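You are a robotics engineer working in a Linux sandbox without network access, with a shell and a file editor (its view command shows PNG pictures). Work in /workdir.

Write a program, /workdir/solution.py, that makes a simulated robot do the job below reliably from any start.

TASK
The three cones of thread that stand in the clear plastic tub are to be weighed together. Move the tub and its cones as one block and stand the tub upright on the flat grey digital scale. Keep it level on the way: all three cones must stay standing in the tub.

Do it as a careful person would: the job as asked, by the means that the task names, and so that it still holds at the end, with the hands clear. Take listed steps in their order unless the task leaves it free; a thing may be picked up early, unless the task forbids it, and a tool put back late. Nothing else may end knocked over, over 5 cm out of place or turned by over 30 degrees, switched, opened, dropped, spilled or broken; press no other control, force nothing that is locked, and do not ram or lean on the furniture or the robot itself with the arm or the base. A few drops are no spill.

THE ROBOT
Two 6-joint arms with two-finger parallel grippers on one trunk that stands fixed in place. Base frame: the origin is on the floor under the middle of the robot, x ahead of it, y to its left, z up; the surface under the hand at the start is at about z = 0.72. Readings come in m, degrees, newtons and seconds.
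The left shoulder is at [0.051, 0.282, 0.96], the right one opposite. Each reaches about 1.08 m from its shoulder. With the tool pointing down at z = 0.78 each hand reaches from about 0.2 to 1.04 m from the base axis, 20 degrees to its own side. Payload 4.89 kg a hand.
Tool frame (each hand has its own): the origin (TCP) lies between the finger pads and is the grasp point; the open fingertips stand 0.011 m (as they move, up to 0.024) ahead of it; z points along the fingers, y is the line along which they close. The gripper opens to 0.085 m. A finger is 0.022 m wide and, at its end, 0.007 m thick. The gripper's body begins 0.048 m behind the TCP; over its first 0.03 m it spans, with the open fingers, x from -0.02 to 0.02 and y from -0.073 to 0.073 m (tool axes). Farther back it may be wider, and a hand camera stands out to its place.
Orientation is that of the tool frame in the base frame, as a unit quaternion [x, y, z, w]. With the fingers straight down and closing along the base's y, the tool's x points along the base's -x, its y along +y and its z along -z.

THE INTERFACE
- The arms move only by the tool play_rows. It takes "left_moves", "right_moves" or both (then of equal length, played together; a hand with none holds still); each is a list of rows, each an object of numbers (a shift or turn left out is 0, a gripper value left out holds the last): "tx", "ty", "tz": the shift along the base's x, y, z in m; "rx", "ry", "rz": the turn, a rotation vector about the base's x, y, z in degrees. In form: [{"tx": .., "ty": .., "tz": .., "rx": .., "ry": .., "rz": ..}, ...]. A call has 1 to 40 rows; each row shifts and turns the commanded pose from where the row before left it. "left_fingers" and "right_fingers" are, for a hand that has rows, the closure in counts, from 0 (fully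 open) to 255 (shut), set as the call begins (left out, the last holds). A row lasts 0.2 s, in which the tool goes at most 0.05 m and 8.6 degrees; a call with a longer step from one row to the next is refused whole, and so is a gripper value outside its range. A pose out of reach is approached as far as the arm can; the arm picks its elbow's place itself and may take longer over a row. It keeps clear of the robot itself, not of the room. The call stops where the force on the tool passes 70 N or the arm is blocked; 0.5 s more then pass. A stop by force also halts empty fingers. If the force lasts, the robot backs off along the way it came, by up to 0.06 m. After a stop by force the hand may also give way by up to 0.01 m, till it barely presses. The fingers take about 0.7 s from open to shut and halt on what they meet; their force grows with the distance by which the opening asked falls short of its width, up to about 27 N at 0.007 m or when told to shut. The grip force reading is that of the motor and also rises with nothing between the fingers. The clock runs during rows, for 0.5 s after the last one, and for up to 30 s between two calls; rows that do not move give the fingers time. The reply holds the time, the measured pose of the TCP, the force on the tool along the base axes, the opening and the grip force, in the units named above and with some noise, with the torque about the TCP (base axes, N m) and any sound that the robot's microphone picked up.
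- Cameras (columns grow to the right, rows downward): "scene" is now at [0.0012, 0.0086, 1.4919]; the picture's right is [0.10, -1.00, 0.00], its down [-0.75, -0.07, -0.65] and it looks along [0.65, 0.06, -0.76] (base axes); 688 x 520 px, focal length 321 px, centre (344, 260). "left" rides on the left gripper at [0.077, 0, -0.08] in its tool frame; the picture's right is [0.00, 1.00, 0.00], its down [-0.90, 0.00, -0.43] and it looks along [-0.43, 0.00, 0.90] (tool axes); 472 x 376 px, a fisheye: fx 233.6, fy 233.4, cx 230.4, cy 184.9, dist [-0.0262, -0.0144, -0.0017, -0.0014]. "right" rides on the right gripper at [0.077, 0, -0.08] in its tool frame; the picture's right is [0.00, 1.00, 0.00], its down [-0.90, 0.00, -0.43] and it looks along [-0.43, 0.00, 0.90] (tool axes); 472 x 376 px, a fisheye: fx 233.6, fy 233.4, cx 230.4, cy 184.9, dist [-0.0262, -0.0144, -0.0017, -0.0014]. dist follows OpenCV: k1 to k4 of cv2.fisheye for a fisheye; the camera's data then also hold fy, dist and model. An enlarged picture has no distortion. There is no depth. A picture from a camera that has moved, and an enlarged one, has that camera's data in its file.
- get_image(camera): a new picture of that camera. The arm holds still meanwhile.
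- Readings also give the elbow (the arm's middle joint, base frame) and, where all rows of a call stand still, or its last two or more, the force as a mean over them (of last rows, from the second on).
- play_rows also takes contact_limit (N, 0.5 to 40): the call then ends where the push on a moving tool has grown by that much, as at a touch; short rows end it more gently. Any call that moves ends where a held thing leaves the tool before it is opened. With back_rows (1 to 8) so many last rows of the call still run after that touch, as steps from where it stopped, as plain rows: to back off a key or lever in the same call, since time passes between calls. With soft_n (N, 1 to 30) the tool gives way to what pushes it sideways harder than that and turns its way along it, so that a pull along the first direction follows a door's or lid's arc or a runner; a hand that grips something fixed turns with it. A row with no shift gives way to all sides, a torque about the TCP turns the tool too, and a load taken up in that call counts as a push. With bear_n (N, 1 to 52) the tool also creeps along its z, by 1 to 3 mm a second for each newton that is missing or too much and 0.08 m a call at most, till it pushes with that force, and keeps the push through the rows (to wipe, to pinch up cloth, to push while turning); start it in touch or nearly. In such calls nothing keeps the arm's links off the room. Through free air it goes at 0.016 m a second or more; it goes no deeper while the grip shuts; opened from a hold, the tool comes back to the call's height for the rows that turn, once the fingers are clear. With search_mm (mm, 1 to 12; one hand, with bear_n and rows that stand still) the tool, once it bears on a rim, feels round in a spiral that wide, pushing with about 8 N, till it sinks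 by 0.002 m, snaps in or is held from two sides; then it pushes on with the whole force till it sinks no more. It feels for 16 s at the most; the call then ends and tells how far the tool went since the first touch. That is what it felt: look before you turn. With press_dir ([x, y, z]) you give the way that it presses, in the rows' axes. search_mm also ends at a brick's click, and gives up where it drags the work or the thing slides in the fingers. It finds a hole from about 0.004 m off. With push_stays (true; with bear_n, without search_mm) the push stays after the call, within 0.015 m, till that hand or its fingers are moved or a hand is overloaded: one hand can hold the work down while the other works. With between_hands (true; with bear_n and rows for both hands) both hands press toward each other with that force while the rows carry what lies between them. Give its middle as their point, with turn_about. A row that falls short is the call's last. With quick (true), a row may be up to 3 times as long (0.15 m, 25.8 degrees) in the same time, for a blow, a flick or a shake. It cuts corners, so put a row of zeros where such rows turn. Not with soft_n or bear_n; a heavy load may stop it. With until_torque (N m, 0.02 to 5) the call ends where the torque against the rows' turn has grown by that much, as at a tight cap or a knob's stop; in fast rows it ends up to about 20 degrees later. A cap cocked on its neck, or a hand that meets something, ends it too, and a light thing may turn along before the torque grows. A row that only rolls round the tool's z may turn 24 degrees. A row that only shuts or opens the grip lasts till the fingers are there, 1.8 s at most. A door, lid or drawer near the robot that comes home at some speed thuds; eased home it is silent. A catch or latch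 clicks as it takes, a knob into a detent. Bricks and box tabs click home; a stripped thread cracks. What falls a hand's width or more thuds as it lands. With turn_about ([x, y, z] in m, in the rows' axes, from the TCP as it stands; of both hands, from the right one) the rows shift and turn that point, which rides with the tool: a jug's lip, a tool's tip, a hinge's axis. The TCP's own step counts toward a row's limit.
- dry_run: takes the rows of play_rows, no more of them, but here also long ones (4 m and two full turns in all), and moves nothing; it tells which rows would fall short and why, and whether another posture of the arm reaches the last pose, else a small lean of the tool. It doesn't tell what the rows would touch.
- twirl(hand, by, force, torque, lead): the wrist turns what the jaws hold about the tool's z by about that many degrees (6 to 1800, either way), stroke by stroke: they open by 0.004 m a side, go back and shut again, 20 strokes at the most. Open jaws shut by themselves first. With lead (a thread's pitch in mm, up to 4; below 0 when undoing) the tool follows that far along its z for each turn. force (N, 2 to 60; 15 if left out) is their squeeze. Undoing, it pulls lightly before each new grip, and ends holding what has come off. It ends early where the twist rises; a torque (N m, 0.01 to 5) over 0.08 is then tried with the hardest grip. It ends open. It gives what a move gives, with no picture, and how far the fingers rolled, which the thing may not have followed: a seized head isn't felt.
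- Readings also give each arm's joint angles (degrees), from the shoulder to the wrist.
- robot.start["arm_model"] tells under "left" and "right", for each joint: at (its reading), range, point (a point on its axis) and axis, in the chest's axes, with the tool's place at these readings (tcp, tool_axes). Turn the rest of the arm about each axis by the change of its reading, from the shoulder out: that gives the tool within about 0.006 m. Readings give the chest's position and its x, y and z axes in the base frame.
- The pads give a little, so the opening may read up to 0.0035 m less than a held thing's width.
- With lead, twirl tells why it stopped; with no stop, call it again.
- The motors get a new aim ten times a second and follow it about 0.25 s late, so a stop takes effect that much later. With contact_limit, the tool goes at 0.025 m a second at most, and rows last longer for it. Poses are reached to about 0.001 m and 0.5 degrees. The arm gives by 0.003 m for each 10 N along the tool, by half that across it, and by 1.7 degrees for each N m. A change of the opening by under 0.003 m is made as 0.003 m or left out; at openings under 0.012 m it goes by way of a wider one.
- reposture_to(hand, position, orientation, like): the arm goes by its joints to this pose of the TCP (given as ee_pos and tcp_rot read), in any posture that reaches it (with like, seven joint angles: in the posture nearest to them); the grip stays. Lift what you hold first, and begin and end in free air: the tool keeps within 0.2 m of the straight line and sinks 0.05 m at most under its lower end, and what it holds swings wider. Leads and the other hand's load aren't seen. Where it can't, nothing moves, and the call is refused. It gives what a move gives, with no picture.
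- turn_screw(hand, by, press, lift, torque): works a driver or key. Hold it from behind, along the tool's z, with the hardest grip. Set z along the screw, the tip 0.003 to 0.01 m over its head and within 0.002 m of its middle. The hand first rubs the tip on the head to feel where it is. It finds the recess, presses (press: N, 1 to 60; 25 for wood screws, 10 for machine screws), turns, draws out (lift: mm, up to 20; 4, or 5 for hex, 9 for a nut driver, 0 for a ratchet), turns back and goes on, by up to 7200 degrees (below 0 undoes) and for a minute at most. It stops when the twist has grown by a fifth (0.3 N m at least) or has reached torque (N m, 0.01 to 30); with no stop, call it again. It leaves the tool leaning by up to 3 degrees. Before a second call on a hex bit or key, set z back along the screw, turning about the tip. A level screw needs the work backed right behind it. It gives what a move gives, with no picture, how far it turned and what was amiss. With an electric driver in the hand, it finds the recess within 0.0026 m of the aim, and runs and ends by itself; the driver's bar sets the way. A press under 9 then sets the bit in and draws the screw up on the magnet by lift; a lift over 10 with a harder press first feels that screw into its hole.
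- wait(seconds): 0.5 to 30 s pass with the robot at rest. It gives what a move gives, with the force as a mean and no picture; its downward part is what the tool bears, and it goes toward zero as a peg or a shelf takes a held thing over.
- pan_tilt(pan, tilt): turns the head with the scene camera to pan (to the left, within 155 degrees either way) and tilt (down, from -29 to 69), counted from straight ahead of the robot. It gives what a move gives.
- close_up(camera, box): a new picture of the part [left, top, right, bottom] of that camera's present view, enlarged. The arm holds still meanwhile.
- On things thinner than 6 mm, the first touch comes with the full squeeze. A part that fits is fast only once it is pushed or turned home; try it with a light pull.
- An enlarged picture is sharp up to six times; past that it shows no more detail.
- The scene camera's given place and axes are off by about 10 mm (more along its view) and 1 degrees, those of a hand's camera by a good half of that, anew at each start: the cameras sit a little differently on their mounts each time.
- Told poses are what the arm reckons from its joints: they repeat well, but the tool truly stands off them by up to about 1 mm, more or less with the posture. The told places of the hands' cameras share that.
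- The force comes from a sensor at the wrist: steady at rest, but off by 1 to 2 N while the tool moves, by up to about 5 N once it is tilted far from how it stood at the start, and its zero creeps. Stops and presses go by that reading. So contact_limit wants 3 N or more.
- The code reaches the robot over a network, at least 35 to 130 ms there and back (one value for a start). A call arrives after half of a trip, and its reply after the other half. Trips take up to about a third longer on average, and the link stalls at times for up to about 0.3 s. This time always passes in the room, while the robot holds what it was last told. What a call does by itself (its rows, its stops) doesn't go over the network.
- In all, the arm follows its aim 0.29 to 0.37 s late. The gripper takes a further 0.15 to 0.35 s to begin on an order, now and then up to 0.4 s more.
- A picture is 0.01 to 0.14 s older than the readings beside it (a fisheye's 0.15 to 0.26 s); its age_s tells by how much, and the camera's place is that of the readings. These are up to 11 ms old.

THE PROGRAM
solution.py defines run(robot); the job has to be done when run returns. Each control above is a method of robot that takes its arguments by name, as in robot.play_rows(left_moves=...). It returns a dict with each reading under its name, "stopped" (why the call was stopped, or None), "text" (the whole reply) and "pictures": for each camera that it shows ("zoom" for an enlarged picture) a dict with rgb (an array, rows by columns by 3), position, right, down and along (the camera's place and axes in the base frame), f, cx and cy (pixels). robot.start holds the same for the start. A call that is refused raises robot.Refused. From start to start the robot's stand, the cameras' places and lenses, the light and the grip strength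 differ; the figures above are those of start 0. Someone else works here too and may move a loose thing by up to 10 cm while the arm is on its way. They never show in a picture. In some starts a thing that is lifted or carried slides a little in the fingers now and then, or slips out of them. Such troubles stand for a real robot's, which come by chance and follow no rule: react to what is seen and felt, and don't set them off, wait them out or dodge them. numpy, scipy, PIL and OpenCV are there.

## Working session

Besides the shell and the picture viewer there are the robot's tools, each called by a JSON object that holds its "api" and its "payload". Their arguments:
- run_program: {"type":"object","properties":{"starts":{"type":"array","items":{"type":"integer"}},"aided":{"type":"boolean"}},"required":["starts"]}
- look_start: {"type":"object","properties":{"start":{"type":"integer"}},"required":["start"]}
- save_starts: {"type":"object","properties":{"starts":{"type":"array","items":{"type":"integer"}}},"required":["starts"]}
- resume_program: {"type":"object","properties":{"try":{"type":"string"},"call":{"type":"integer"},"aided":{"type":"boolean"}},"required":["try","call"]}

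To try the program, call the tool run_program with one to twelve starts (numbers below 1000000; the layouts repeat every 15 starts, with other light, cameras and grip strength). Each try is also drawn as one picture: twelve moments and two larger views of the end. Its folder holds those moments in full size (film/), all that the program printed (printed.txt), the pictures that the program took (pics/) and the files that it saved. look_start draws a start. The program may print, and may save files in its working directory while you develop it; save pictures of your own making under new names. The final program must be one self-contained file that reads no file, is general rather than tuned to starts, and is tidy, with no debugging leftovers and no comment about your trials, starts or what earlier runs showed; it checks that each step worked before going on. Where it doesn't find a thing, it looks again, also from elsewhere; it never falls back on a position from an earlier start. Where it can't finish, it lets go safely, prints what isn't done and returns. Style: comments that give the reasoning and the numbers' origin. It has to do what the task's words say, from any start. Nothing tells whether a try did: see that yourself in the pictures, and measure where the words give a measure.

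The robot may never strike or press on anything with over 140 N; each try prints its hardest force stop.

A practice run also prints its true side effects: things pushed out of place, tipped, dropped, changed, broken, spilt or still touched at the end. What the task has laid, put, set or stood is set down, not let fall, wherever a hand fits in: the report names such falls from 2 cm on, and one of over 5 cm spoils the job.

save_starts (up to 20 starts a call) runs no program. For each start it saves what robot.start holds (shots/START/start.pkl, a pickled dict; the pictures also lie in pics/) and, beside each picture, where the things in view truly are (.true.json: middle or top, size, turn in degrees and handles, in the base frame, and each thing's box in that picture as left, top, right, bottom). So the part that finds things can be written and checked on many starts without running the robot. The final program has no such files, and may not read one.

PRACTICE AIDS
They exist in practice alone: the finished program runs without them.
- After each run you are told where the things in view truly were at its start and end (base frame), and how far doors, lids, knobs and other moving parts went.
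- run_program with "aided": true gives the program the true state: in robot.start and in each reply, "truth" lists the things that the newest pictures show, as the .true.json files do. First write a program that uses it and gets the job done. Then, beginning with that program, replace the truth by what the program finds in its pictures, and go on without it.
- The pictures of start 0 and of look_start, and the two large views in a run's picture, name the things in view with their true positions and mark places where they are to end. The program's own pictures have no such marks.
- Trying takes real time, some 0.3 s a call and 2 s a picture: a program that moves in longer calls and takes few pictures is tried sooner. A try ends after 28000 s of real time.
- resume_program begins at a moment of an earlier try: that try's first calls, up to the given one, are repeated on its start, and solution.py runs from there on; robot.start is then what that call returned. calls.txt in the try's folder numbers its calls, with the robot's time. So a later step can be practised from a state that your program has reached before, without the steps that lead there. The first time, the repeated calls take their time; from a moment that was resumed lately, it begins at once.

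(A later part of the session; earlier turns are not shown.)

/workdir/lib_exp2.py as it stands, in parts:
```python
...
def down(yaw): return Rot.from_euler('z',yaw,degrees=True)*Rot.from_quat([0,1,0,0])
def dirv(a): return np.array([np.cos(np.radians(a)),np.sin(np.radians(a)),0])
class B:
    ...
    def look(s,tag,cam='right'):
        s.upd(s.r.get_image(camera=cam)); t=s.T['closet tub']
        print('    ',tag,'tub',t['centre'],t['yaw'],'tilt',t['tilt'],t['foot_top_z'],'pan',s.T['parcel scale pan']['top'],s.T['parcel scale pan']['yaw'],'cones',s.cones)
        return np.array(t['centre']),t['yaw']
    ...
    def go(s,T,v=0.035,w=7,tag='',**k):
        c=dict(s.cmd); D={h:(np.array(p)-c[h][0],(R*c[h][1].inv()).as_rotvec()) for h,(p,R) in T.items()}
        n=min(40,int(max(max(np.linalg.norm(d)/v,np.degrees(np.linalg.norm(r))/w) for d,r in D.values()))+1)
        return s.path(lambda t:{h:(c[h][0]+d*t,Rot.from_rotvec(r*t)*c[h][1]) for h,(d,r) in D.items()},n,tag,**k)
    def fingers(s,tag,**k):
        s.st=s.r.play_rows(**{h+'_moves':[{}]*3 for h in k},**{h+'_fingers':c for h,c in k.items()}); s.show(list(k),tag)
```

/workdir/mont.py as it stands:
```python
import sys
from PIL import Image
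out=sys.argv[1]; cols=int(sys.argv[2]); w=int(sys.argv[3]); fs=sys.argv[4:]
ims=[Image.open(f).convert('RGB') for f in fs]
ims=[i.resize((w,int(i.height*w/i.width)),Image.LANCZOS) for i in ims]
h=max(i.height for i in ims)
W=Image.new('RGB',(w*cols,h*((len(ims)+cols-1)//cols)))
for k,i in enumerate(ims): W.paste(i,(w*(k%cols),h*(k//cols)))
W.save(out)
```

View /workdir/pics/a.png

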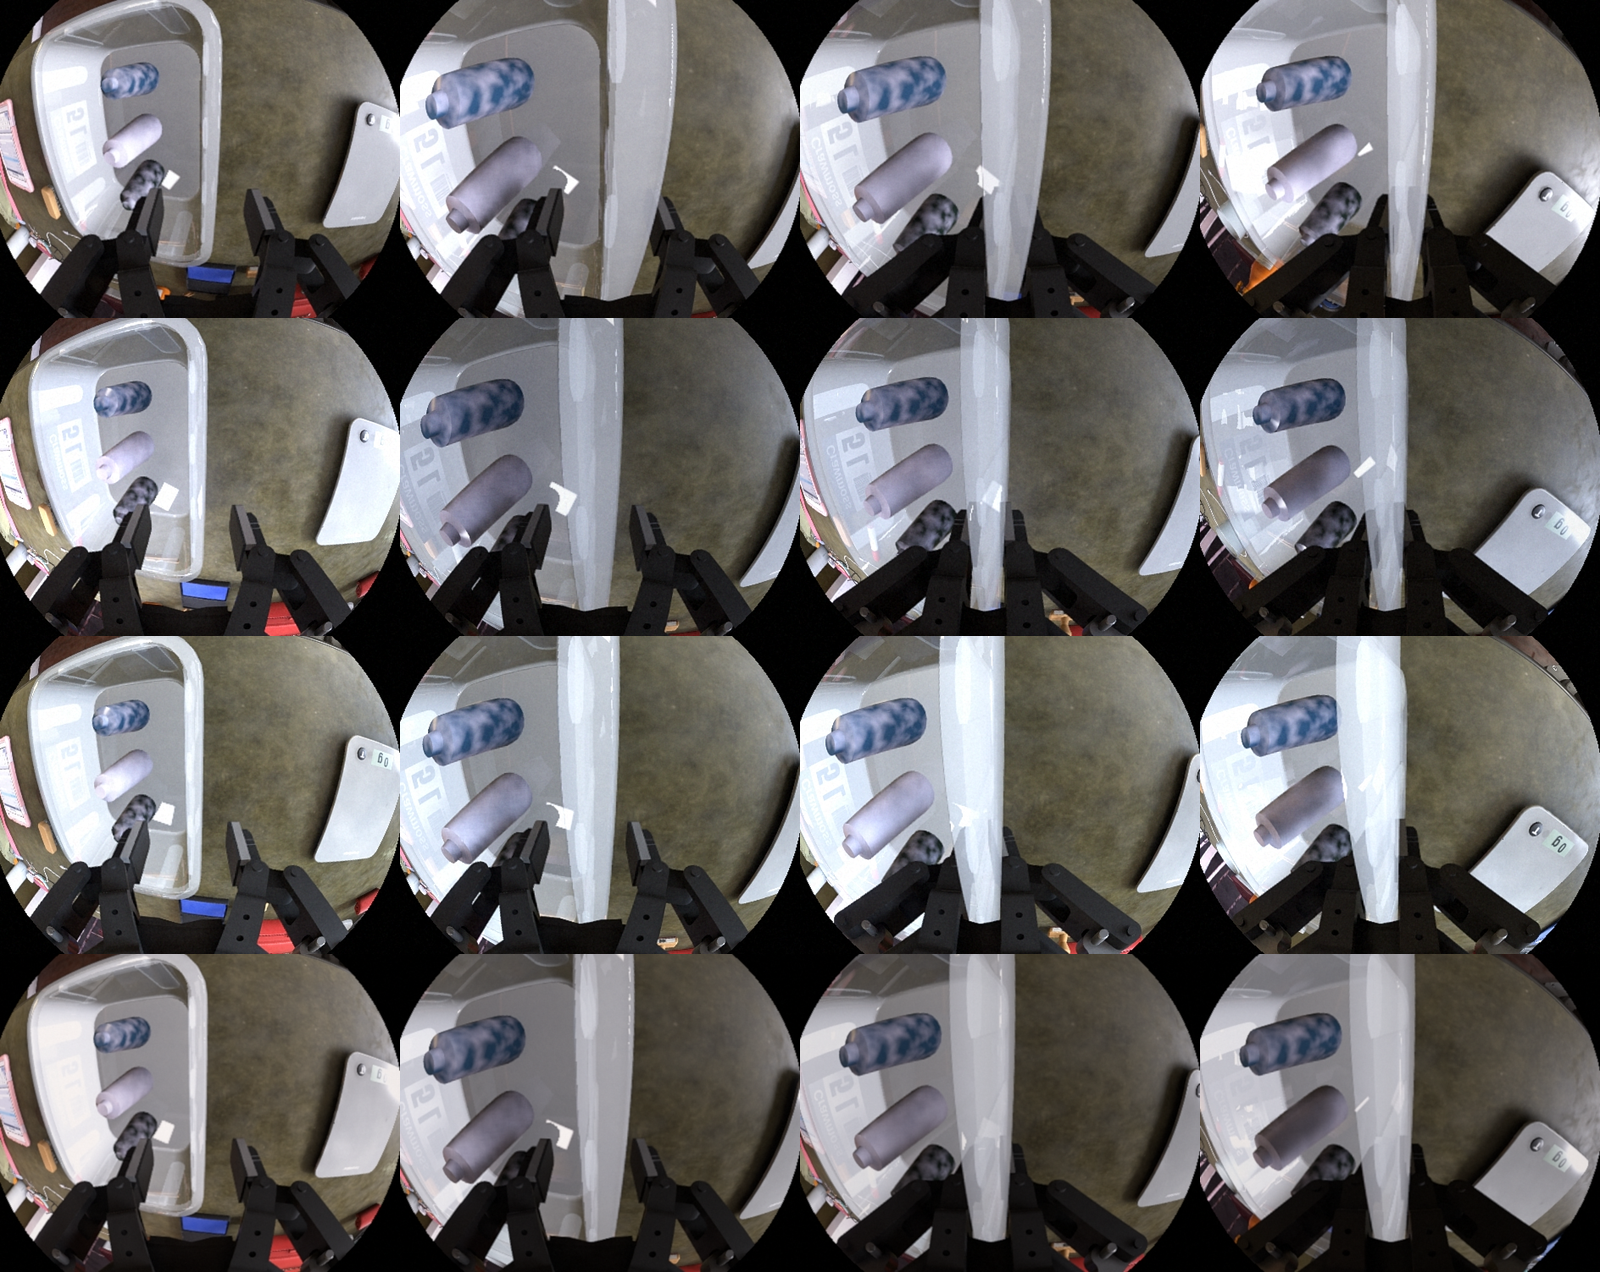

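```bash
cd /workdir; cp lib_exp2.py solution.py; cat >> solution.py <<'EOF'
import builtins,json
LOG=open('log.txt','w')
def print(*a): builtins.print(*a,file=LOG,flush=True)
def grip(c,yaw,z,lean=10):
    u,v=dirv(yaw),dirv(yaw+90)
    return np.r_[c[:2],z]+v*(0.088+(z-0.789)*0), Rot.from_rotvec(-u*np.radians(lean))*down(yaw)
def view(at,yaw,h):
    R=down(yaw); return (np.r_[at[:2],h]+dirv(yaw)*(0.077-(h+0.08-0.73)*0.2),R)
def run(robot):
    b=B(robot)
    c,yaw=np.array(b.T['closet tub']['centre']),45
    s=np.array(b.T['parcel scale']['centre'])
    b.go({'left':([0.42,0.36,1.05],down(0))},tag='park')
    for y in (135,45,-45):
        b.go({'right':view(s,y,0.93)},tag='view'); robot.get_image(camera='right')
    for y in (-45,0,45,135,90):
        b.go({'right':view(c-[0.03,0,0],y,1.0)},tag='view'); robot.get_image(camera='right')
    g,R=grip(c,yaw,0.789); z=R.apply([0,0,1])
    b.go({'right':(g-z*0.10,R)},tag='hover',right_fingers=100)
    b.go({'right':(g,R)},v=0.01,tag='descend',contact_limit=5)
    b.go({'right':(g+z*0.025,R)},v=0.001,tag='touch',contact_limit=3)
    for d in (0.004,0.008,0.012):
        print('=====',d)
        g,R=grip(c,yaw,0.789); p=g+z*d
        b.go({'right':(p,R)},v=0.003,tag='at')
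        b.fingers('shut',right=255); b.look('shut')
        R2=Rot.from_rotvec(-dirv(yaw)*np.radians(3))*R
        b.go({'right':(p+[0,0,0.02],R2)},v=0.004,tag='lift'); b.look('lift')
        b.go({'right':(p,R)},v=0.004,tag='down')
        b.fingers('open',right=100); c,yaw=b.look('open')
    b.go({'right':(g-z*0.10,R)},v=0.008,tag='out')
    b.look('end')
EOF
```

```text
(no output)
```

{"api": "run_program", "payload": {"starts": [6,9], "aided": true}}

```text
start 6: the program ran to its end; ended at 70 s after 46 calls; force stops 0; side effects: none; picture: runs/008_start6/film.png
truly, at the start (base frame, m): closet tub middle [0.877, -0.184, 0.776], turned 45.0 degrees; parcel scale pan top [0.656, 0.119, 0.738], turned -45.0 degrees; parcel scale middle [0.643, 0.106, 0.729], turned -45.0 degrees; parcel scale tare button middle [0.622, 0.006, 0.739], slid to -0.0 (shut 0.0, open 0.002); cone of thread middle [0.827, -0.233, 0.766], turned -45.0 degrees; cone of thread middle [0.877, -0.184, 0.772], turned -45.0 degrees; folded baby t-shirt middle [0.47, 0.456, 0.729], turned -44.0 degrees; rolled socks middle [0.7, 0.46, 0.75], turned -25.0 degrees
truly, at the end (base frame, m): closet tub middle [0.886, -0.191, 0.776], turned 45.0 degrees; parcel scale pan top [0.656, 0.119, 0.738], turned -45.0 degrees; cone of thread middle [0.886, -0.191, 0.772], turned -45.0 degrees; cone of thread middle [0.836, -0.24, 0.766], turned -45.0 degrees; cone of thread middle [0.936, -0.142, 0.766], turned -45.0 degrees; parcel scale tare button middle [0.622, 0.006, 0.739], slid to -0.0 (shut 0.0, open 0.002); clothes peg middle [1.032, -0.014, 0.725], turned -35.0 degrees; parcel scale middle [0.643, 0.106, 0.729], turned -45.0 degrees; folded baby t-shirt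 middle [0.47, 0.456, 0.729], turned -44.0 degrees; tumbler middle [1.124, -0.064, 0.766], turned -45.0 degrees; rubber stamp middle [0.94, 0.177, 0.759], turned -40.0 degrees; ink pad middle [1.035, 0.116, 0.728], turned -45.0 degrees; marker pen middle [1.16, -0.184, 0.729], turned 25.0 degrees; rolled socks middle [0.7, 0.46, 0.75], turned -25.0 degrees; ink pad lid middle [1.087, 0.168, 0.729], turned to 180.0 degrees (shut 0.0, open 180.0)
truly, parts that move: parcel scale tare button slides from 0 (shut) to 2 (open) mm: -0 at the start, -0 to -0 on the way, -0 at the end; cash box key turns from 0 (shut) to 90 (open) degrees: 90 at the start, 90 to 90 on the way, 90 at the end; cash box lid turns from 0 (shut) to 105 (open) degrees: -0 at the start, -0 to -0 on the way, -0 at the end; ink pad lid turns from 0 (shut) to 180 (open) degrees: 180 at the start, 180 to 180 on the way, 180 at the end

start 9: the program ran to its end; ended at 67 s after 46 calls; force stops 0; side effects: none; picture: runs/008_start9/film.png
truly, at the start (base frame, m): closet tub middle [0.877, -0.184, 0.776], turned 45.0 degrees; parcel scale pan top [0.656, 0.119, 0.738], turned -45.0 degrees; parcel scale middle [0.643, 0.106, 0.729], turned -45.0 degrees; parcel scale tare button middle [0.622, 0.006, 0.739], slid to -0.0 (shut 0.0, open 0.002); cone of thread middle [0.827, -0.233, 0.766], turned -45.0 degrees; cone of thread middle [0.877, -0.184, 0.772], turned -45.0 degrees; folded baby t-shirt middle [0.47, 0.456, 0.729], turned -44.0 degrees; rolled socks middle [0.7, 0.46, 0.75], turned -25.0 degrees; cone of thread middle [0.926, -0.134, 0.766], turned -45.0 degrees
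truly, at the end (base frame, m): closet tub middle [0.887, -0.191, 0.776], turned 45.0 degrees; parcel scale pan top [0.656, 0.119, 0.738], turned -45.0 degrees; cone of thread middle [0.887, -0.19, 0.772], turned -45.0 degrees; cone of thread middle [0.837, -0.24, 0.766], turned -45.0 degrees; cone of thread middle [0.937, -0.141, 0.766], turned -45.0 degrees; parcel scale tare button middle [0.622, 0.006, 0.739], slid to -0.0 (shut 0.0, open 0.002); clothes peg middle [1.032, -0.014, 0.725], turned -35.0 degrees; parcel scale middle [0.643, 0.106, 0.729], turned -45.0 degrees; folded baby t-shirt middle [0.47, 0.456, 0.729], turned -44.0 degrees; tumbler middle [1.124, -0.064, 0.766], turned -45.0 degrees; rubber stamp middle [0.94, 0.177, 0.759], turned -40.0 degrees; ink pad middle [1.035, 0.116, 0.728], turned -45.0 degrees; marker pen middle [1.16, -0.184, 0.729], turned 25.0 degrees; rolled socks middle [0.7, 0.46, 0.75], turned -25.0 degrees; ink pad lid middle [1.087, 0.168, 0.729], turned to 180.0 degrees (shut 0.0, open 180.0)
truly, parts that move: parcel scale tare button slides from 0 (shut) to 2 (open) mm: -0 at the start, -0 to -0 on the way, -0 at the end; cash box key turns from 0 (shut) to 90 (open) degrees: 90 at the start, 90 to 90 on the way, 90 at the end; cash box lid turns from 0 (shut) to 105 (open) degrees: -0 at the start, -0 to -0 on the way, -0 at the end; ink pad lid turns from 0 (shut) to 180 (open) degrees: 180 at the start, 180 to 180 on the way, 180 at the end
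```

```bash
cd /workdir; for R in runs/008_*; do ls $R; tail -n +10 $R/log.txt | sed 's/ pan.*//'; done
```

```text
calls.txt
film
film.png
log.txt
pics
printed.txt
solution.py
hover r 29.0 None [0.8008, -0.1108, 0.8877] [0.7, -0.4, 1.7] [0.08, 0.12, 0.0] 0.0525 0.0
descend r 33.7 None [0.8137, -0.1227, 0.79] [0.5, -0.1, 1.8] [0.06, 0.1, 0.02] 0.0525 0.1
touch r 36.1 stopped in row 9 (right hand): the force on the tool changed by as much as was asked; the commanded pose now lies on the row's line, as far along as the tool got [0.8137, -0.1233, 0.7858] [0.4, 0.3, 2.3] [0.02, 0.06, 0.01] 0.052 0.0
   !! ["stopped in row 9 (right hand): the force on the tool changed by as much as was asked; the commanded pose now lies on the row's line, as far along as the tool got"]
===== 0.004
at r 37.0 None [0.8152, -0.1223, 0.7858] [-0.8, -1.2, 3.7] [0.08, 0.1, 0.02] 0.0525 0.1
shut r 39.1 None [0.8154, -0.1224, 0.7854] [1.3, -1.0, 3.1] [0.02, -0.06, -0.03] 0.012 19.1
     shut tub [0.88, -0.186, 0.776] 45.0 tilt 0 [0.72, 0.832]
lift r 41.3 None [0.8154, -0.1226, 0.8042] [1.1, -0.3, -4.3] [0.39, 0.53, -0.03] 0.0115 18.3
     lift tub [0.879, -0.186, 0.796] 45.0 tilt 1 [0.738, 0.855]
down r 43.4 None [0.8157, -0.122, 0.7864] [-0.4, 0.0, 0.3] [0.32, -0.19, 0.04] 0.0115 18.5
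open r 45.3 None [0.8156, -0.122, 0.7853] [0.7, -0.2, 2.6] [0.08, 0.09, 0.02] 0.0515 0.0
     open tub [0.88, -0.186, 0.776] 45.0 tilt 0 [0.72, 0.832]
===== 0.008
at r 46.5 None [0.8181, -0.1236, 0.7851] [-3.5, 1.8, 8.8] [-0.11, 0.03, -0.03] 0.0515 0.1
shut r 48.9 None [0.8186, -0.1238, 0.7849] [-1.4, 1.4, 7.8] [0.31, -0.28, 0.25] 0.012 18.1
     shut tub [0.883, -0.188, 0.776] 45.0 tilt 0 [0.72, 0.832]
lift r 50.9 None [0.8189, -0.1245, 0.8003] [0.6, 0.1, -4.4] [0.35, 0.44, -0.01] 0.0115 18.5
     lift tub [0.883, -0.188, 0.793] 45.0 tilt 1 [0.735, 0.851]
down r 52.9 None [0.8192, -0.1246, 0.7856] [1.5, -1.8, 5.0] [-0.04, -0.02, -0.12] 0.0115 18.5
open r 55.5 None [0.8187, -0.1247, 0.7853] [0.4, -0.1, 1.6] [0.04, 0.08, 0.01] 0.0515 0.1
     open tub [0.882, -0.188, 0.776] 45.0 tilt 0 [0.72, 0.832]
===== 0.012
at r 56.7 None [0.8209, -0.1251, 0.7851] [-3.9, 3.5, 15.5] [-0.13, 0.15, -0.05] 0.0515 0.0
shut r 58.6 None [0.8219, -0.1261, 0.785] [-1.2, 0.2, 14.1] [0.23, -0.5, 0.23] 0.012 18.7
     shut tub [0.886, -0.19, 0.776] 45.0 tilt 0 [0.72, 0.832]
lift r 60.9 None [0.8211, -0.1274, 0.7964] [0.9, -0.1, -4.5] [0.37, 0.49, -0.01] 0.0115 18.2
     lift tub [0.885, -0.191, 0.79] 45.0 tilt 2 [0.73, 0.849]
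down r 63.2 None [0.822, -0.1269, 0.7854] [-2.7, -0.5, 10.4] [0.36, -0.59, 0.15] 0.0115 18.0
open r 66.0 None [0.8216, -0.1268, 0.7856] [0.6, -0.1, 1.4] [0.05, 0.13, 0.01] 0.0515 0.0
     open tub [0.886, -0.191, 0.776] 45.0 tilt 0 [0.72, 0.832]
out r 69.8 None [0.8076, -0.1135, 0.8882] [0.9, -0.2, 0.6] [0.04, 0.12, 0.0] 0.0515 0.1
     end tub [0.886, -0.191, 0.776] 45.0 tilt 0 [0.72, 0.832]
calls.txt
film
film.png
log.txt
pics
printed.txt
solution.py
hover r 28.3 None [0.8014, -0.1103, 0.8864] [1.1, 0.0, 0.3] [0.01, 0.13, 0.0] 0.0524 0.0
descend r 33.0 None [0.8136, -0.1222, 0.7886] [0.2, -0.5, 0.1] [0.08, 0.01, 0.03] 0.0524 0.1
touch r 34.5 stopped in row 5 (right hand): the force on the tool changed by as much as was asked; the commanded pose now lies on the row's line, as far along as the tool got [0.8146, -0.1222, 0.7863] [0.6, -0.4, 0.7] [0.08, 0.09, 0.02] 0.0524 0.1
   !! ["stopped in row 5 (right hand): the force on the tool changed by as much as was asked; the commanded pose now lies on the row's line, as far along as the tool got"]
===== 0.004
at r 35.4 None [0.8145, -0.1222, 0.7863] [-0.8, -1.0, 2.7] [0.12, 0.01, 0.02] 0.0524 0.0
shut r 37.5 None [0.8148, -0.1219, 0.7858] [-0.6, 0.7, 2.3] [-0.29, -0.1, 0.03] 0.0119 40.2
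     shut tub [0.88, -0.185, 0.776] 45.0 tilt 0 [0.72, 0.832]
lift r 39.5 None [0.8147, -0.1225, 0.8047] [0.8, -0.5, -6.1] [0.39, 0.44, -0.01] 0.0116 40.6
     lift tub [0.88, -0.186, 0.798] 45.0 tilt 2 [0.738, 0.857]
down r 41.4 None [0.8147, -0.1219, 0.7862] [0.5, -1.2, -3.2] [0.37, 0.16, 0.03] 0.0116 40.5
open r 43.3 None [0.8143, -0.1218, 0.7858] [-0.1, 0.4, 0.6] [0.01, 0.0, 0.02] 0.0513 0.0
     open tub [0.88, -0.186, 0.776] 45.0 tilt 0 [0.72, 0.832]
===== 0.008
at r 44.5 None [0.818, -0.1238, 0.7857] [-1.8, 3.4, 8.3] [-0.17, 0.12, -0.04] 0.0513 0.1
shut r 46.6 None [0.8188, -0.1244, 0.7855] [-2.7, 0.8, 8.0] [-0.29, -0.82, -0.01] 0.0119 40.9
     shut tub [0.884, -0.188, 0.776] 45.0 tilt 0 [0.72, 0.832]
lift r 48.6 None [0.8182, -0.1247, 0.8002] [0.6, -0.9, -5.1] [0.46, 0.41, 0.02] 0.0119 40.2
     lift tub [0.883, -0.188, 0.794] 45.0 tilt 2 [0.734, 0.854]
down r 50.6 None [0.8187, -0.1244, 0.7855] [-1.0, 0.0, 4.0] [0.56, 0.0, -0.06] 0.0119 40.5
open r 53.5 None [0.8184, -0.1242, 0.7857] [-0.1, -0.4, -0.1] [0.09, -0.04, 0.02] 0.0513 0.1
     open tub [0.883, -0.188, 0.776] 45.0 tilt 0 [0.72, 0.832]
===== 0.012
at r 54.7 None [0.8206, -0.1246, 0.7855] [-4.4, 2.6, 14.1] [0.15, -0.11, 0.09] 0.0513 0.1
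shut r 56.8 None [0.8222, -0.126, 0.7855] [1.3, 1.2, 15.6] [-1.16, 0.61, -0.38] 0.0116 41.0
     shut tub [0.887, -0.189, 0.776] 45.0 tilt 0 [0.72, 0.832]
lift r 58.8 None [0.8214, -0.1274, 0.7968] [0.7, -0.6, -6.2] [0.41, 0.4, -0.02] 0.0119 40.4
     lift tub [0.886, -0.191, 0.79] 45.0 tilt 2 [0.73, 0.85]
down r 60.7 None [0.8222, -0.1266, 0.7858] [-1.7, 2.3, 12.3] [0.15, 0.33, -0.11] 0.0116 40.3
open r 63.4 None [0.8218, -0.1266, 0.786] [0.8, -0.2, -0.4] [0.04, 0.08, -0.01] 0.0513 0.0
     open tub [0.887, -0.191, 0.776] 45.0 tilt 0 [0.72, 0.832]
out r 67.2 None [0.808, -0.1141, 0.8878] [0.4, -0.1, -0.7] [0.02, 0.03, -0.02] 0.0513 0.1
     end tub [0.887, -0.191, 0.776] 45.0 tilt 0 [0.72, 0.832]
```

```bash
cd /workdir && ls && ls runs | tail -30 && cat dev.py && cat lib_exp2.py && cat solution.py
```

```text
dev.py
kin.py
lib_exp.py
lib_exp2.py
mont.py
pics
runs
shots
solution.py
start0
002_start0
003_start0
004_start0
005_start0
006_start0
007_start0
007_start1
007_start10
007_start11
007_start2
007_start3
007_start4
007_start5
007_start6
007_start7
007_start8
007_start9
008_start6
008_start9
import json,numpy as np,cv2
from PIL import Image
def load(f):
    p=json.load(open(f.replace('.png','.json')))
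    for k in ('position','right','down','along','dist'):
        if k in p: p[k]=np.array(p[k],float)
    p['rgb']=np.array(Image.open(f).convert('RGB')); return p
def proj(p,X):
    d=np.asarray(X,float)-p['position']
    x,y,z=d@p['right'],d@p['down'],d@p['along']
    if p.get('model')=='fisheye':
        r=np.hypot(x,y)+1e-12; t=np.arctan2(r,z); k=p['dist']
        td=t*(1+k[0]*t**2+k[1]*t**4+k[2]*t**6+k[3]*t**8)
        return np.stack([p['cx']+p['f']*td*x/r,p['cy']+p['fy']*td*y/r],-1)
    return np.stack([p['cx']+p['f']*x/z,p['cy']+p['f']*y/z],-1)
def ortho(p,c,yaw,z,half=(0.2,0.15),res=0.0005,grid=True):
    a=np.radians(yaw); u=np.array([np.cos(a),np.sin(a),0]); v=np.array([-np.sin(a),np.cos(a),0])
    xs=np.arange(-half[0],half[0],res); ys=np.arange(half[1],-half[1],-res)
    X=np.array([c[0],c[1],z])+xs[None,:,None]*u+ys[:,None,None]*v
    uv=proj(p,X).astype(np.float32)-0.5
    im=cv2.remap(p['rgb'],uv[...,0],uv[...,1],cv2.INTER_CUBIC)
    if grid:
        for x in np.arange(-0.3,0.31,0.05):
            i=int(round((x+half[0])/res)); 
            if 0<=i<im.shape[1]: im[::4,i]=(255,255,0)
            j=int(round((half[1]-x)/res))
            if 0<=j<im.shape[0]: im[j,::4]=(255,255,0)
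    return im
import numpy as np
from scipy.spatial.transform import Rotation as Rot
def down(yaw): return Rot.from_euler('z',yaw,degrees=True)*Rot.from_quat([0,1,0,0])
def dirv(a): return np.array([np.cos(np.radians(a)),np.sin(np.radians(a)),0])
class B:
    def __init__(s,robot):
        s.r=robot; s.st=robot.start; s.T={}
        s.cmd={h:(np.array(s.st[h+'_ee_pos']),Rot.from_quat(s.st[h+'_tcp_rot'])) for h in ('left','right')}
        s.upd(s.st)
    def upd(s,r):
        s.cones=[]
        for t in r.get('truth',[]):
            s.T[t['name']]=t
            if 'cone' in t['name']: s.cones.append(t['tilt'])
    def look(s,tag,cam='right'):
        s.upd(s.r.get_image(camera=cam)); t=s.T['closet tub']
        print('    ',tag,'tub',t['centre'],t['yaw'],'tilt',t['tilt'],t['foot_top_z'],'pan',s.T['parcel scale pan']['top'],s.T['parcel scale pan']['yaw'],'cones',s.cones)
        return np.array(t['centre']),t['yaw']
    def show(s,hands,tag):
        st=s.st
        for h in hands: print(tag,h[0],st['time_s'],st['stopped'],*[st[h+k] for k in ('_ee_pos','_force','_wrist_torque','_opening','_gripper_force')])
        extra=[l for l in st['text'].split('\n') if not l.startswith(('time_s','left_','right_','chest','head','right joints','left joints'))]
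        if extra: print('   !!',extra)
    def path(s,f,n,tag='',**k):
        rows={}; 
        for i in range(1,n+1):
            for h,(p,R) in f(i/n).items():
                p0,R0=s.cmd[h]
                rows.setdefault(h+'_moves',[]).append(dict(zip(['tx','ty','tz','rx','ry','rz'],map(float,np.r_[p-p0,(R*R0.inv()).as_rotvec(degrees=True)]))))
                s.cmd[h]=(p,R)
        s.st=s.r.play_rows(**rows,**k); hands=list(f(1)); s.show(hands,tag)
        if s.st['stopped']:
            for h in hands: s.cmd[h]=(np.array(s.st[h+'_ee_pos']),Rot.from_quat(s.st[h+'_tcp_rot']))
        return s.st
    def go(s,T,v=0.035,w=7,tag='',**k):
        c=dict(s.cmd); D={h:(np.array(p)-c[h][0],(R*c[h][1].inv()).as_rotvec()) for h,(p,R) in T.items()}
        n=min(40,int(max(max(np.linalg.norm(d)/v,np.degrees(np.linalg.norm(r))/w) for d,r in D.values()))+1)
        return s.path(lambda t:{h:(c[h][0]+d*t,Rot.from_rotvec(r*t)*c[h][1]) for h,(d,r) in D.items()},n,tag,**k)
    def fingers(s,tag,**k):
        s.st=s.r.play_rows(**{h+'_moves':[{}]*3 for h in k},**{h+'_fingers':c for h,c in k.items()}); s.show(list(k),tag)
import numpy as np
from scipy.spatial.transform import Rotation as Rot
def down(yaw): return Rot.from_euler('z',yaw,degrees=True)*Rot.from_quat([0,1,0,0])
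def dirv(a): return np.array([np.cos(np.radians(a)),np.sin(np.radians(a)),0])
class B:
    def __init__(s,robot):
        s.r=robot; s.st=robot.start; s.T={}
        s.cmd={h:(np.array(s.st[h+'_ee_pos']),Rot.from_quat(s.st[h+'_tcp_rot'])) for h in ('left','right')}
        s.upd(s.st)
    def upd(s,r):
        s.cones=[]
        for t in r.get('truth',[]):
            s.T[t['name']]=t
            if 'cone' in t['name']: s.cones.append(t['tilt'])
    def look(s,tag,cam='right'):
        s.upd(s.r.get_image(camera=cam)); t=s.T['closet tub']
        print('    ',tag,'tub',t['centre'],t['yaw'],'tilt',t['tilt'],t['foot_top_z'],'pan',s.T['parcel scale pan']['top'],s.T['parcel scale pan']['yaw'],'cones',s.cones)
        return np.array(t['centre']),t['yaw']
    def show(s,hands,tag):
        st=s.st
        for h in hands: print(tag,h[0],st['time_s'],st['stopped'],*[st[h+k] for k in ('_ee_pos','_force','_wrist_torque','_opening','_gripper_force')])
        extra=[l for l in st['text'].split('\n') if not l.startswith(('time_s','left_','right_','chest','head','right joints','left joints'))]
        if extra: print('   !!',extra)
    def path(s,f,n,tag='',**k):
        rows={}; 
        for i in range(1,n+1):
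            for h,(p,R) in f(i/n).items():
                p0,R0=s.cmd[h]
                rows.setdefault(h+'_moves',[]).append(dict(zip(['tx','ty','tz','rx','ry','rz'],map(float,np.r_[p-p0,(R*R0.inv()).as_rotvec(degrees=True)]))))
                s.cmd[h]=(p,R)
        s.st=s.r.play_rows(**rows,**k); hands=list(f(1)); s.show(hands,tag)
        if s.st['stopped']:
            for h in hands: s.cmd[h]=(np.array(s.st[h+'_ee_pos']),Rot.from_quat(s.st[h+'_tcp_rot']))
        return s.st
    def go(s,T,v=0.035,w=7,tag='',**k):
        c=dict(s.cmd); D={h:(np.array(p)-c[h][0],(R*c[h][1].inv()).as_rotvec()) for h,(p,R) in T.items()}
        n=min(40,int(max(max(np.linalg.norm(d)/v,np.degrees(np.linalg.norm(r))/w) for d,r in D.values()))+1)
        return s.path(lambda t:{h:(c[h][0]+d*t,Rot.from_rotvec(r*t)*c[h][1]) for h,(d,r) in D.items()},n,tag,**k)
    def fingers(s,tag,**k):
        s.st=s.r.play_rows(**{h+'_moves':[{}]*3 for h in k},**{h+'_fingers':c for h,c in k.items()}); s.show(list(k),tag)
import builtins,json
LOG=open('log.txt','w')
def print(*a): builtins.print(*a,file=LOG,flush=True)
def grip(c,yaw,z,lean=10):
    u,v=dirv(yaw),dirv(yaw+90)
    return np.r_[c[:2],z]+v*(0.088+(z-0.789)*0), Rot.from_rotvec(-u*np.radians(lean))*down(yaw)
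def view(at,yaw,h):
    R=down(yaw); return (np.r_[at[:2],h]+dirv(yaw)*(0.077-(h+0.08-0.73)*0.2),R)
def run(robot):
    b=B(robot)
    c,yaw=np.array(b.T['closet tub']['centre']),45
    s=np.array(b.T['parcel scale']['centre'])
    b.go({'left':([0.42,0.36,1.05],down(0))},tag='park')
    for y in (135,45,-45):
        b.go({'right':view(s,y,0.93)},tag='view'); robot.get_image(camera='right')
    for y in (-45,0,45,135,90):
        b.go({'right':view(c-[0.03,0,0],y,1.0)},tag='view'); robot.get_image(camera='right')
    g,R=grip(c,yaw,0.789); z=R.apply([0,0,1])
    b.go({'right':(g-z*0.10,R)},tag='hover',right_fingers=100)
    b.go({'right':(g,R)},v=0.01,tag='descend',contact_limit=5)
    b.go({'right':(g+z*0.025,R)},v=0.001,tag='touch',contact_limit=3)
    for d in (0.004,0.008,0.012):
        print('=====',d)
        g,R=grip(c,yaw,0.789); p=g+z*d
        b.go({'right':(p,R)},v=0.003,tag='at')
        b.fingers('shut',right=255); b.look('shut')
        R2=Rot.from_rotvec(-dirv(yaw)*np.radians(3))*R
        b.go({'right':(p+[0,0,0.02],R2)},v=0.004,tag='lift'); b.look('lift')
        b.go({'right':(p,R)},v=0.004,tag='down')
        b.fingers('open',right=100); c,yaw=b.look('open')
    b.go({'right':(g-z*0.10,R)},v=0.008,tag='out')
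    b.look('end')
```

```bash
cd /workdir && ls runs/008_start6 runs/008_start6/pics && cat runs/008_start6/log.txt | head -60; cat shots/0/pics/000_scene.true.json | head -c 3000; cat kin.py
```

```text
runs/008_start6:
calls.txt
film
film.png
log.txt
pics
printed.txt
solution.py

runs/008_start6/pics:
000_left.json
000_left.png
000_right.json
000_right.png
000_scene.json
000_scene.png
004_right.json
004_right.png
006_right.json
006_right.png
009_right.json
009_right.png
011_right.json
011_right.png
014_right.json
014_right.png
016_right.json
016_right.png
019_right.json
019_right.png
021_right.json
021_right.png
029_right.json
029_right.png
031_right.json
031_right.png
035_right.json
035_right.png
038_right.json
038_right.png
041_right.json
041_right.png
044_right.json
044_right.png
048_right.json
048_right.png
050_right.json
050_right.png
054_right.json
054_right.png
057_right.json
057_right.png
park l 2.1 None [0.4196, 0.3589, 1.0501] [-0.4, -0.3, 0.2] [0.04, -0.06, 0.0] 0.0853 0.1
view r 6.9 None [0.6278, 0.1197, 0.9305] [-0.1, -0.5, 0.2] [0.07, -0.01, -0.01] 0.0853 0.1
view r 10.4 None [0.6577, 0.12, 0.9302] [-0.4, -0.2, 0.3] [0.01, -0.04, 0.0] 0.0853 0.1
view r 13.8 None [0.6581, 0.0897, 0.9306] [0.4, -0.7, -0.2] [0.07, 0.07, -0.02] 0.0853 0.1
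view r 16.6 None [0.8514, -0.1901, 1.0006] [-0.1, 0.0, 0.4] [0.0, 0.0, -0.01] 0.0853 0.1
view r 18.9 None [0.8537, -0.185, 1.0008] [-0.6, -0.3, 0.2] [0.04, -0.08, 0.0] 0.0853 0.1
view r 21.1 None [0.8515, -0.1799, 1.0011] [0.2, -0.2, 0.8] [0.01, 0.02, 0.01] 0.0853 0.0
view r 24.5 None [0.8415, -0.1798, 1.0008] [-0.1, -0.2, 0.2] [0.05, 0.0, 0.0] 0.0853 0.0
view r 26.8 None [0.8467, -0.1785, 1.0009] [0.0, -0.7, 0.3] [0.08, 0.02, -0.01] 0.0853 0.1
hover r 29.0 None [0.8008, -0.1108, 0.8877] [0.7, -0.4, 1.7] [0.08, 0.12, 0.0] 0.0525 0.0
descend r 33.7 None [0.8137, -0.1227, 0.79] [0.5, -0.1, 1.8] [0.06, 0.1, 0.02] 0.0525 0.1
touch r 36.1 stopped in row 9 (right hand): the force on the tool changed by as much as was asked; the commanded pose now lies on the row's line, as far along as the tool got [0.8137, -0.1233, 0.7858] [0.4, 0.3, 2.3] [0.02, 0.06, 0.01] 0.052 0.0
   !! ["stopped in row 9 (right hand): the force on the tool changed by as much as was asked; the commanded pose now lies on the row's line, as far along as the tool got"]
===== 0.004
at r 37.0 None [0.8152, -0.1223, 0.7858] [-0.8, -1.2, 3.7] [0.08, 0.1, 0.02] 0.0525 0.1
shut r 39.1 None [0.8154, -0.1224, 0.7854] [1.3, -1.0, 3.1] [0.02, -0.06, -0.03] 0.012 19.1
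     shut tub [0.88, -0.186, 0.776] 45.0 tilt 0 [0.72, 0.832] pan [0.656, 0.119, 0.738] -45.0 cones [0, 0, 0]
lift r 41.3 None [0.8154, -0.1226, 0.8042] [1.1, -0.3, -4.3] [0.39, 0.53, -0.03] 0.0115 18.3
     lift tub [0.879, -0.186, 0.796] 45.0 tilt 1 [0.738, 0.855] pan [0.656, 0.119, 0.738] -45.0 cones [1, 1, 1]
down r 43.4 None [0.8157, -0.122, 0.7864] [-0.4, 0.0, 0.3] [0.32, -0.19, 0.04] 0.0115 18.5
open r 45.3 None [0.8156, -0.122, 0.7853] [0.7, -0.2, 2.6] [0.08, 0.09, 0.02] 0.0515 0.0
     open tub [0.88, -0.186, 0.776] 45.0 tilt 0 [0.72, 0.832] pan [0.656, 0.119, 0.738] -45.0 cones [0, 0, 0]
===== 0.008
at r 46.5 None [0.8181, -0.1236, 0.7851] [-3.5, 1.8, 8.8] [-0.11, 0.03, -0.03] 0.0515 0.1
shut r 48.9 None [0.8186, -0.1238, 0.7849] [-1.4, 1.4, 7.8] [0.31, -0.28, 0.25] 0.012 18.1
     shut tub [0.883, -0.188, 0.776] 45.0 tilt 0 [0.72, 0.832] pan [0.656, 0.119, 0.738] -45.0 cones [0, 0, 0]
lift r 50.9 None [0.8189, -0.1245, 0.8003] [0.6, 0.1, -4.4] [0.35, 0.44, -0.01] 0.0115 18.5
     lift tub [0.883, -0.188, 0.793] 45.0 tilt 1 [0.735, 0.851] pan [0.656, 0.119, 0.738] -45.0 cones [1, 1, 1]
down r 52.9 None [0.8192, -0.1246, 0.7856] [1.5, -1.8, 5.0] [-0.04, -0.02, -0.12] 0.0115 18.5
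open r 55.5 None [0.8187, -0.1247, 0.7853] [0.4, -0.1, 1.6] [0.04, 0.08, 0.01] 0.0515 0.1
     open tub [0.882, -0.188, 0.776] 45.0 tilt 0 [0.72, 0.832] pan [0.656, 0.119, 0.738] -45.0 cones [0, 0, 0]
===== 0.012
at r 56.7 None [0.8209, -0.1251, 0.7851] [-3.9, 3.5, 15.5] [-0.13, 0.15, -0.05] 0.0515 0.0
shut r 58.6 None [0.8219, -0.1261, 0.785] [-1.2, 0.2, 14.1] [0.23, -0.5, 0.23] 0.012 18.7
     shut tub [0.886, -0.19, 0.776] 45.0 tilt 0 [0.72, 0.832] pan [0.656, 0.119, 0.738] -45.0 cones [0, 0, 0]
lift r 60.9 None [0.8211, -0.1274, 0.7964] [0.9, -0.1, -4.5] [0.37, 0.49, -0.01] 0.0115 18.2
     lift tub [0.885, -0.191, 0.79] 45.0 tilt 2 [0.73, 0.849] pan [0.656, 0.119, 0.738] -45.0 cones [2, 2, 2]
down r 63.2 None [0.822, -0.1269, 0.7854] [-2.7, -0.5, 10.4] [0.36, -0.59, 0.15] 0.0115 18.0
open r 66.0 None [0.8216, -0.1268, 0.7856] [0.6, -0.1, 1.4] [0.05, 0.13, 0.01] 0.0515 0.0
     open tub [0.886, -0.191, 0.776] 45.0 tilt 0 [0.72, 0.832] pan [0.656, 0.119, 0.738] -45.0 cones [0, 0, 0]
out r 69.8 None [0.8076, -0.1135, 0.8882] [0.9, -0.2, 0.6] [0.04, 0.12, 0.0] 0.0515 0.1
     end tub [0.886, -0.191, 0.776] 45.0 tilt 0 [0.72, 0.832] pan [0.656, 0.119, 0.738] -45.0 cones [0, 0, 0]
{"time_s": 0.0, "things": [{"name": "closet tub", "centre": [0.877, -0.184, 0.776], "size": [0.291, 0.211, 0.112], "yaw": 45.0, "tilt": 0, "foot_top_z": [0.72, 0.832], "box": [382, 161, 481, 240]}, {"name": "parcel scale pan", "top": [0.656, 0.119, 0.738], "size": [0.146, 0.14], "yaw": -45.0}, {"name": "cone of thread", "centre": [0.827, -0.233, 0.766], "size": [0.044, 0.044, 0.085], "yaw": -45.0, "tilt": 0, "foot_top_z": [0.724, 0.809], "box": [434, 203, 450, 228]}, {"name": "parcel scale", "centre": [0.643, 0.106, 0.729], "size": [0.17, 0.22, 0.018], "yaw": -45.0, "tilt": 0, "foot_top_z": [0.72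, 0.738], "box": [297, 226, 378, 290]}, {"name": "parcel scale tare button", "centre": [0.622, 0.006, 0.739], "handles": [[0.622, 0.006, 0.741]], "moves": "slides", "axis": [0.0, 0.0, -1.0], "now": -0.0, "shut_open": [0.0, 0.002]}, {"name": "cone of thread", "centre": [0.877, -0.184, 0.772], "size": [0.044, 0.044, 0.097], "yaw": -45.0, "tilt": 0, "foot_top_z": [0.724, 0.821], "box": [418, 190, 434, 217]}, {"name": "rolled socks", "centre": [0.7, 0.46, 0.75], "size": [0.085, 0.07, 0.059], "yaw": -25.0, "tilt": 0, "foot_top_z": [0.72, 0.779], "box": [217, 219, 248, 249]}, {"name": "folded baby t-shirt", "centre": [0.47, 0.456, 0.729], "size": [0.186, 0.206, 0.018], "yaw": -44.0, "tilt": 0, "foot_top_z": [0.719, 0.739], "box": [166, 260, 252, 335]}, {"name": "cone of thread", "centre": [0.926, -0.134, 0.766], "size": [0.044, 0.044, 0.085], "yaw": -45.0, "tilt": 0, "foot_top_z": [0.724, 0.809], "box": [404, 183, 418, 207]}, {"name": "cash box key", "centre": [0.891, 0.329, 0.752], "handles": [[0.881, 0.315, 0.753]], "moves": "turns", "axis": [-0.71, -0.71, 0.0], "pivot": [0.895, 0.33, 0.753], "now": 90.0, "shut_open": [0.0, 90.0]}]}import numpy as np,pickle
from scipy.spatial.transform import Rotation as Rot
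from scipy.optimize import least_squares
S=pickle.load(open('shots/0/start.pkl','rb'))
def fk(hand,q,pts=False):
    m=S['arm_model'][hand]; R=np.eye(3); t=np.zeros(3); P=[]
    for i in range(7):
        a=np.array(m['axis'][i]); p=np.array(m['point'][i]); P.append(R@p+t+[0,0,.96])
        if i==2: continue
        r=Rot.from_rotvec(a*np.radians(q[i]-m['at'][i])).as_matrix()
        t=R@(p-r@p)+t; R=R@r
    o=(R@np.array(m['tcp'])+t+[0,0,.96],R@np.array(m['tool_axes']).T)
    return o+(P,) if pts else o
def ik(hand,p,R,q0=None):
    m=S['arm_model'][hand]; idx=[0,1,3,4,5,6]
    q=np.array(q0 if q0 is not None else [10,50,0,50,100,90,0],float)
    lo=np.array([m['range'][i][0] for i in idx]); hi=np.array([m['range'][i][1] for i in idx])
    def f(x):
        q[idx]=x; a,b=fk(hand,q)
        return np.r_[a-p,0.3*Rot.from_matrix(b@R.as_matrix().T).as_rotvec()]
    s=least_squares(f,np.clip(q[idx],lo+.1,hi-.1),bounds=(lo,hi)); f(s.x)
    return q.copy(),np.linalg.norm(s.fun)
def down(yaw): return Rot.from_euler('z',yaw,degrees=True)*Rot.from_quat([0,1,0,0])
if __name__=='__main__':
    u=np.array([1,1,0])/2**.5; v=np.array([-1,1,0])/2**.5
    for c in ([0.877,-0.184],[0.912,-0.148],[0.948,-0.113]):
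      print(c)
      for hand,s in (('left',1),('right',-1)):
        for out in (10,0,-10):
            row=[]
            for back in (0,10,20,30):
                g=np.r_[c,0.81]+v*s*0.092
                R=Rot.from_rotvec(-v*np.radians(back))*Rot.from_rotvec(-u*s*np.radians(out))*down(45)
                q,e=ik(hand,g,R); row.append('el %5.1f err %.3f'%(q[3],e))
            print(hand,'out',out,row)
```

```bash
cd /workdir && python mont.py /tmp/a.png 3 620 runs/008_start6/pics/00[469]_right.png runs/008_start6/pics/01[1469]_right.png runs/008_start6/pics/02[19]_right.png
```

```text
(no output)
```

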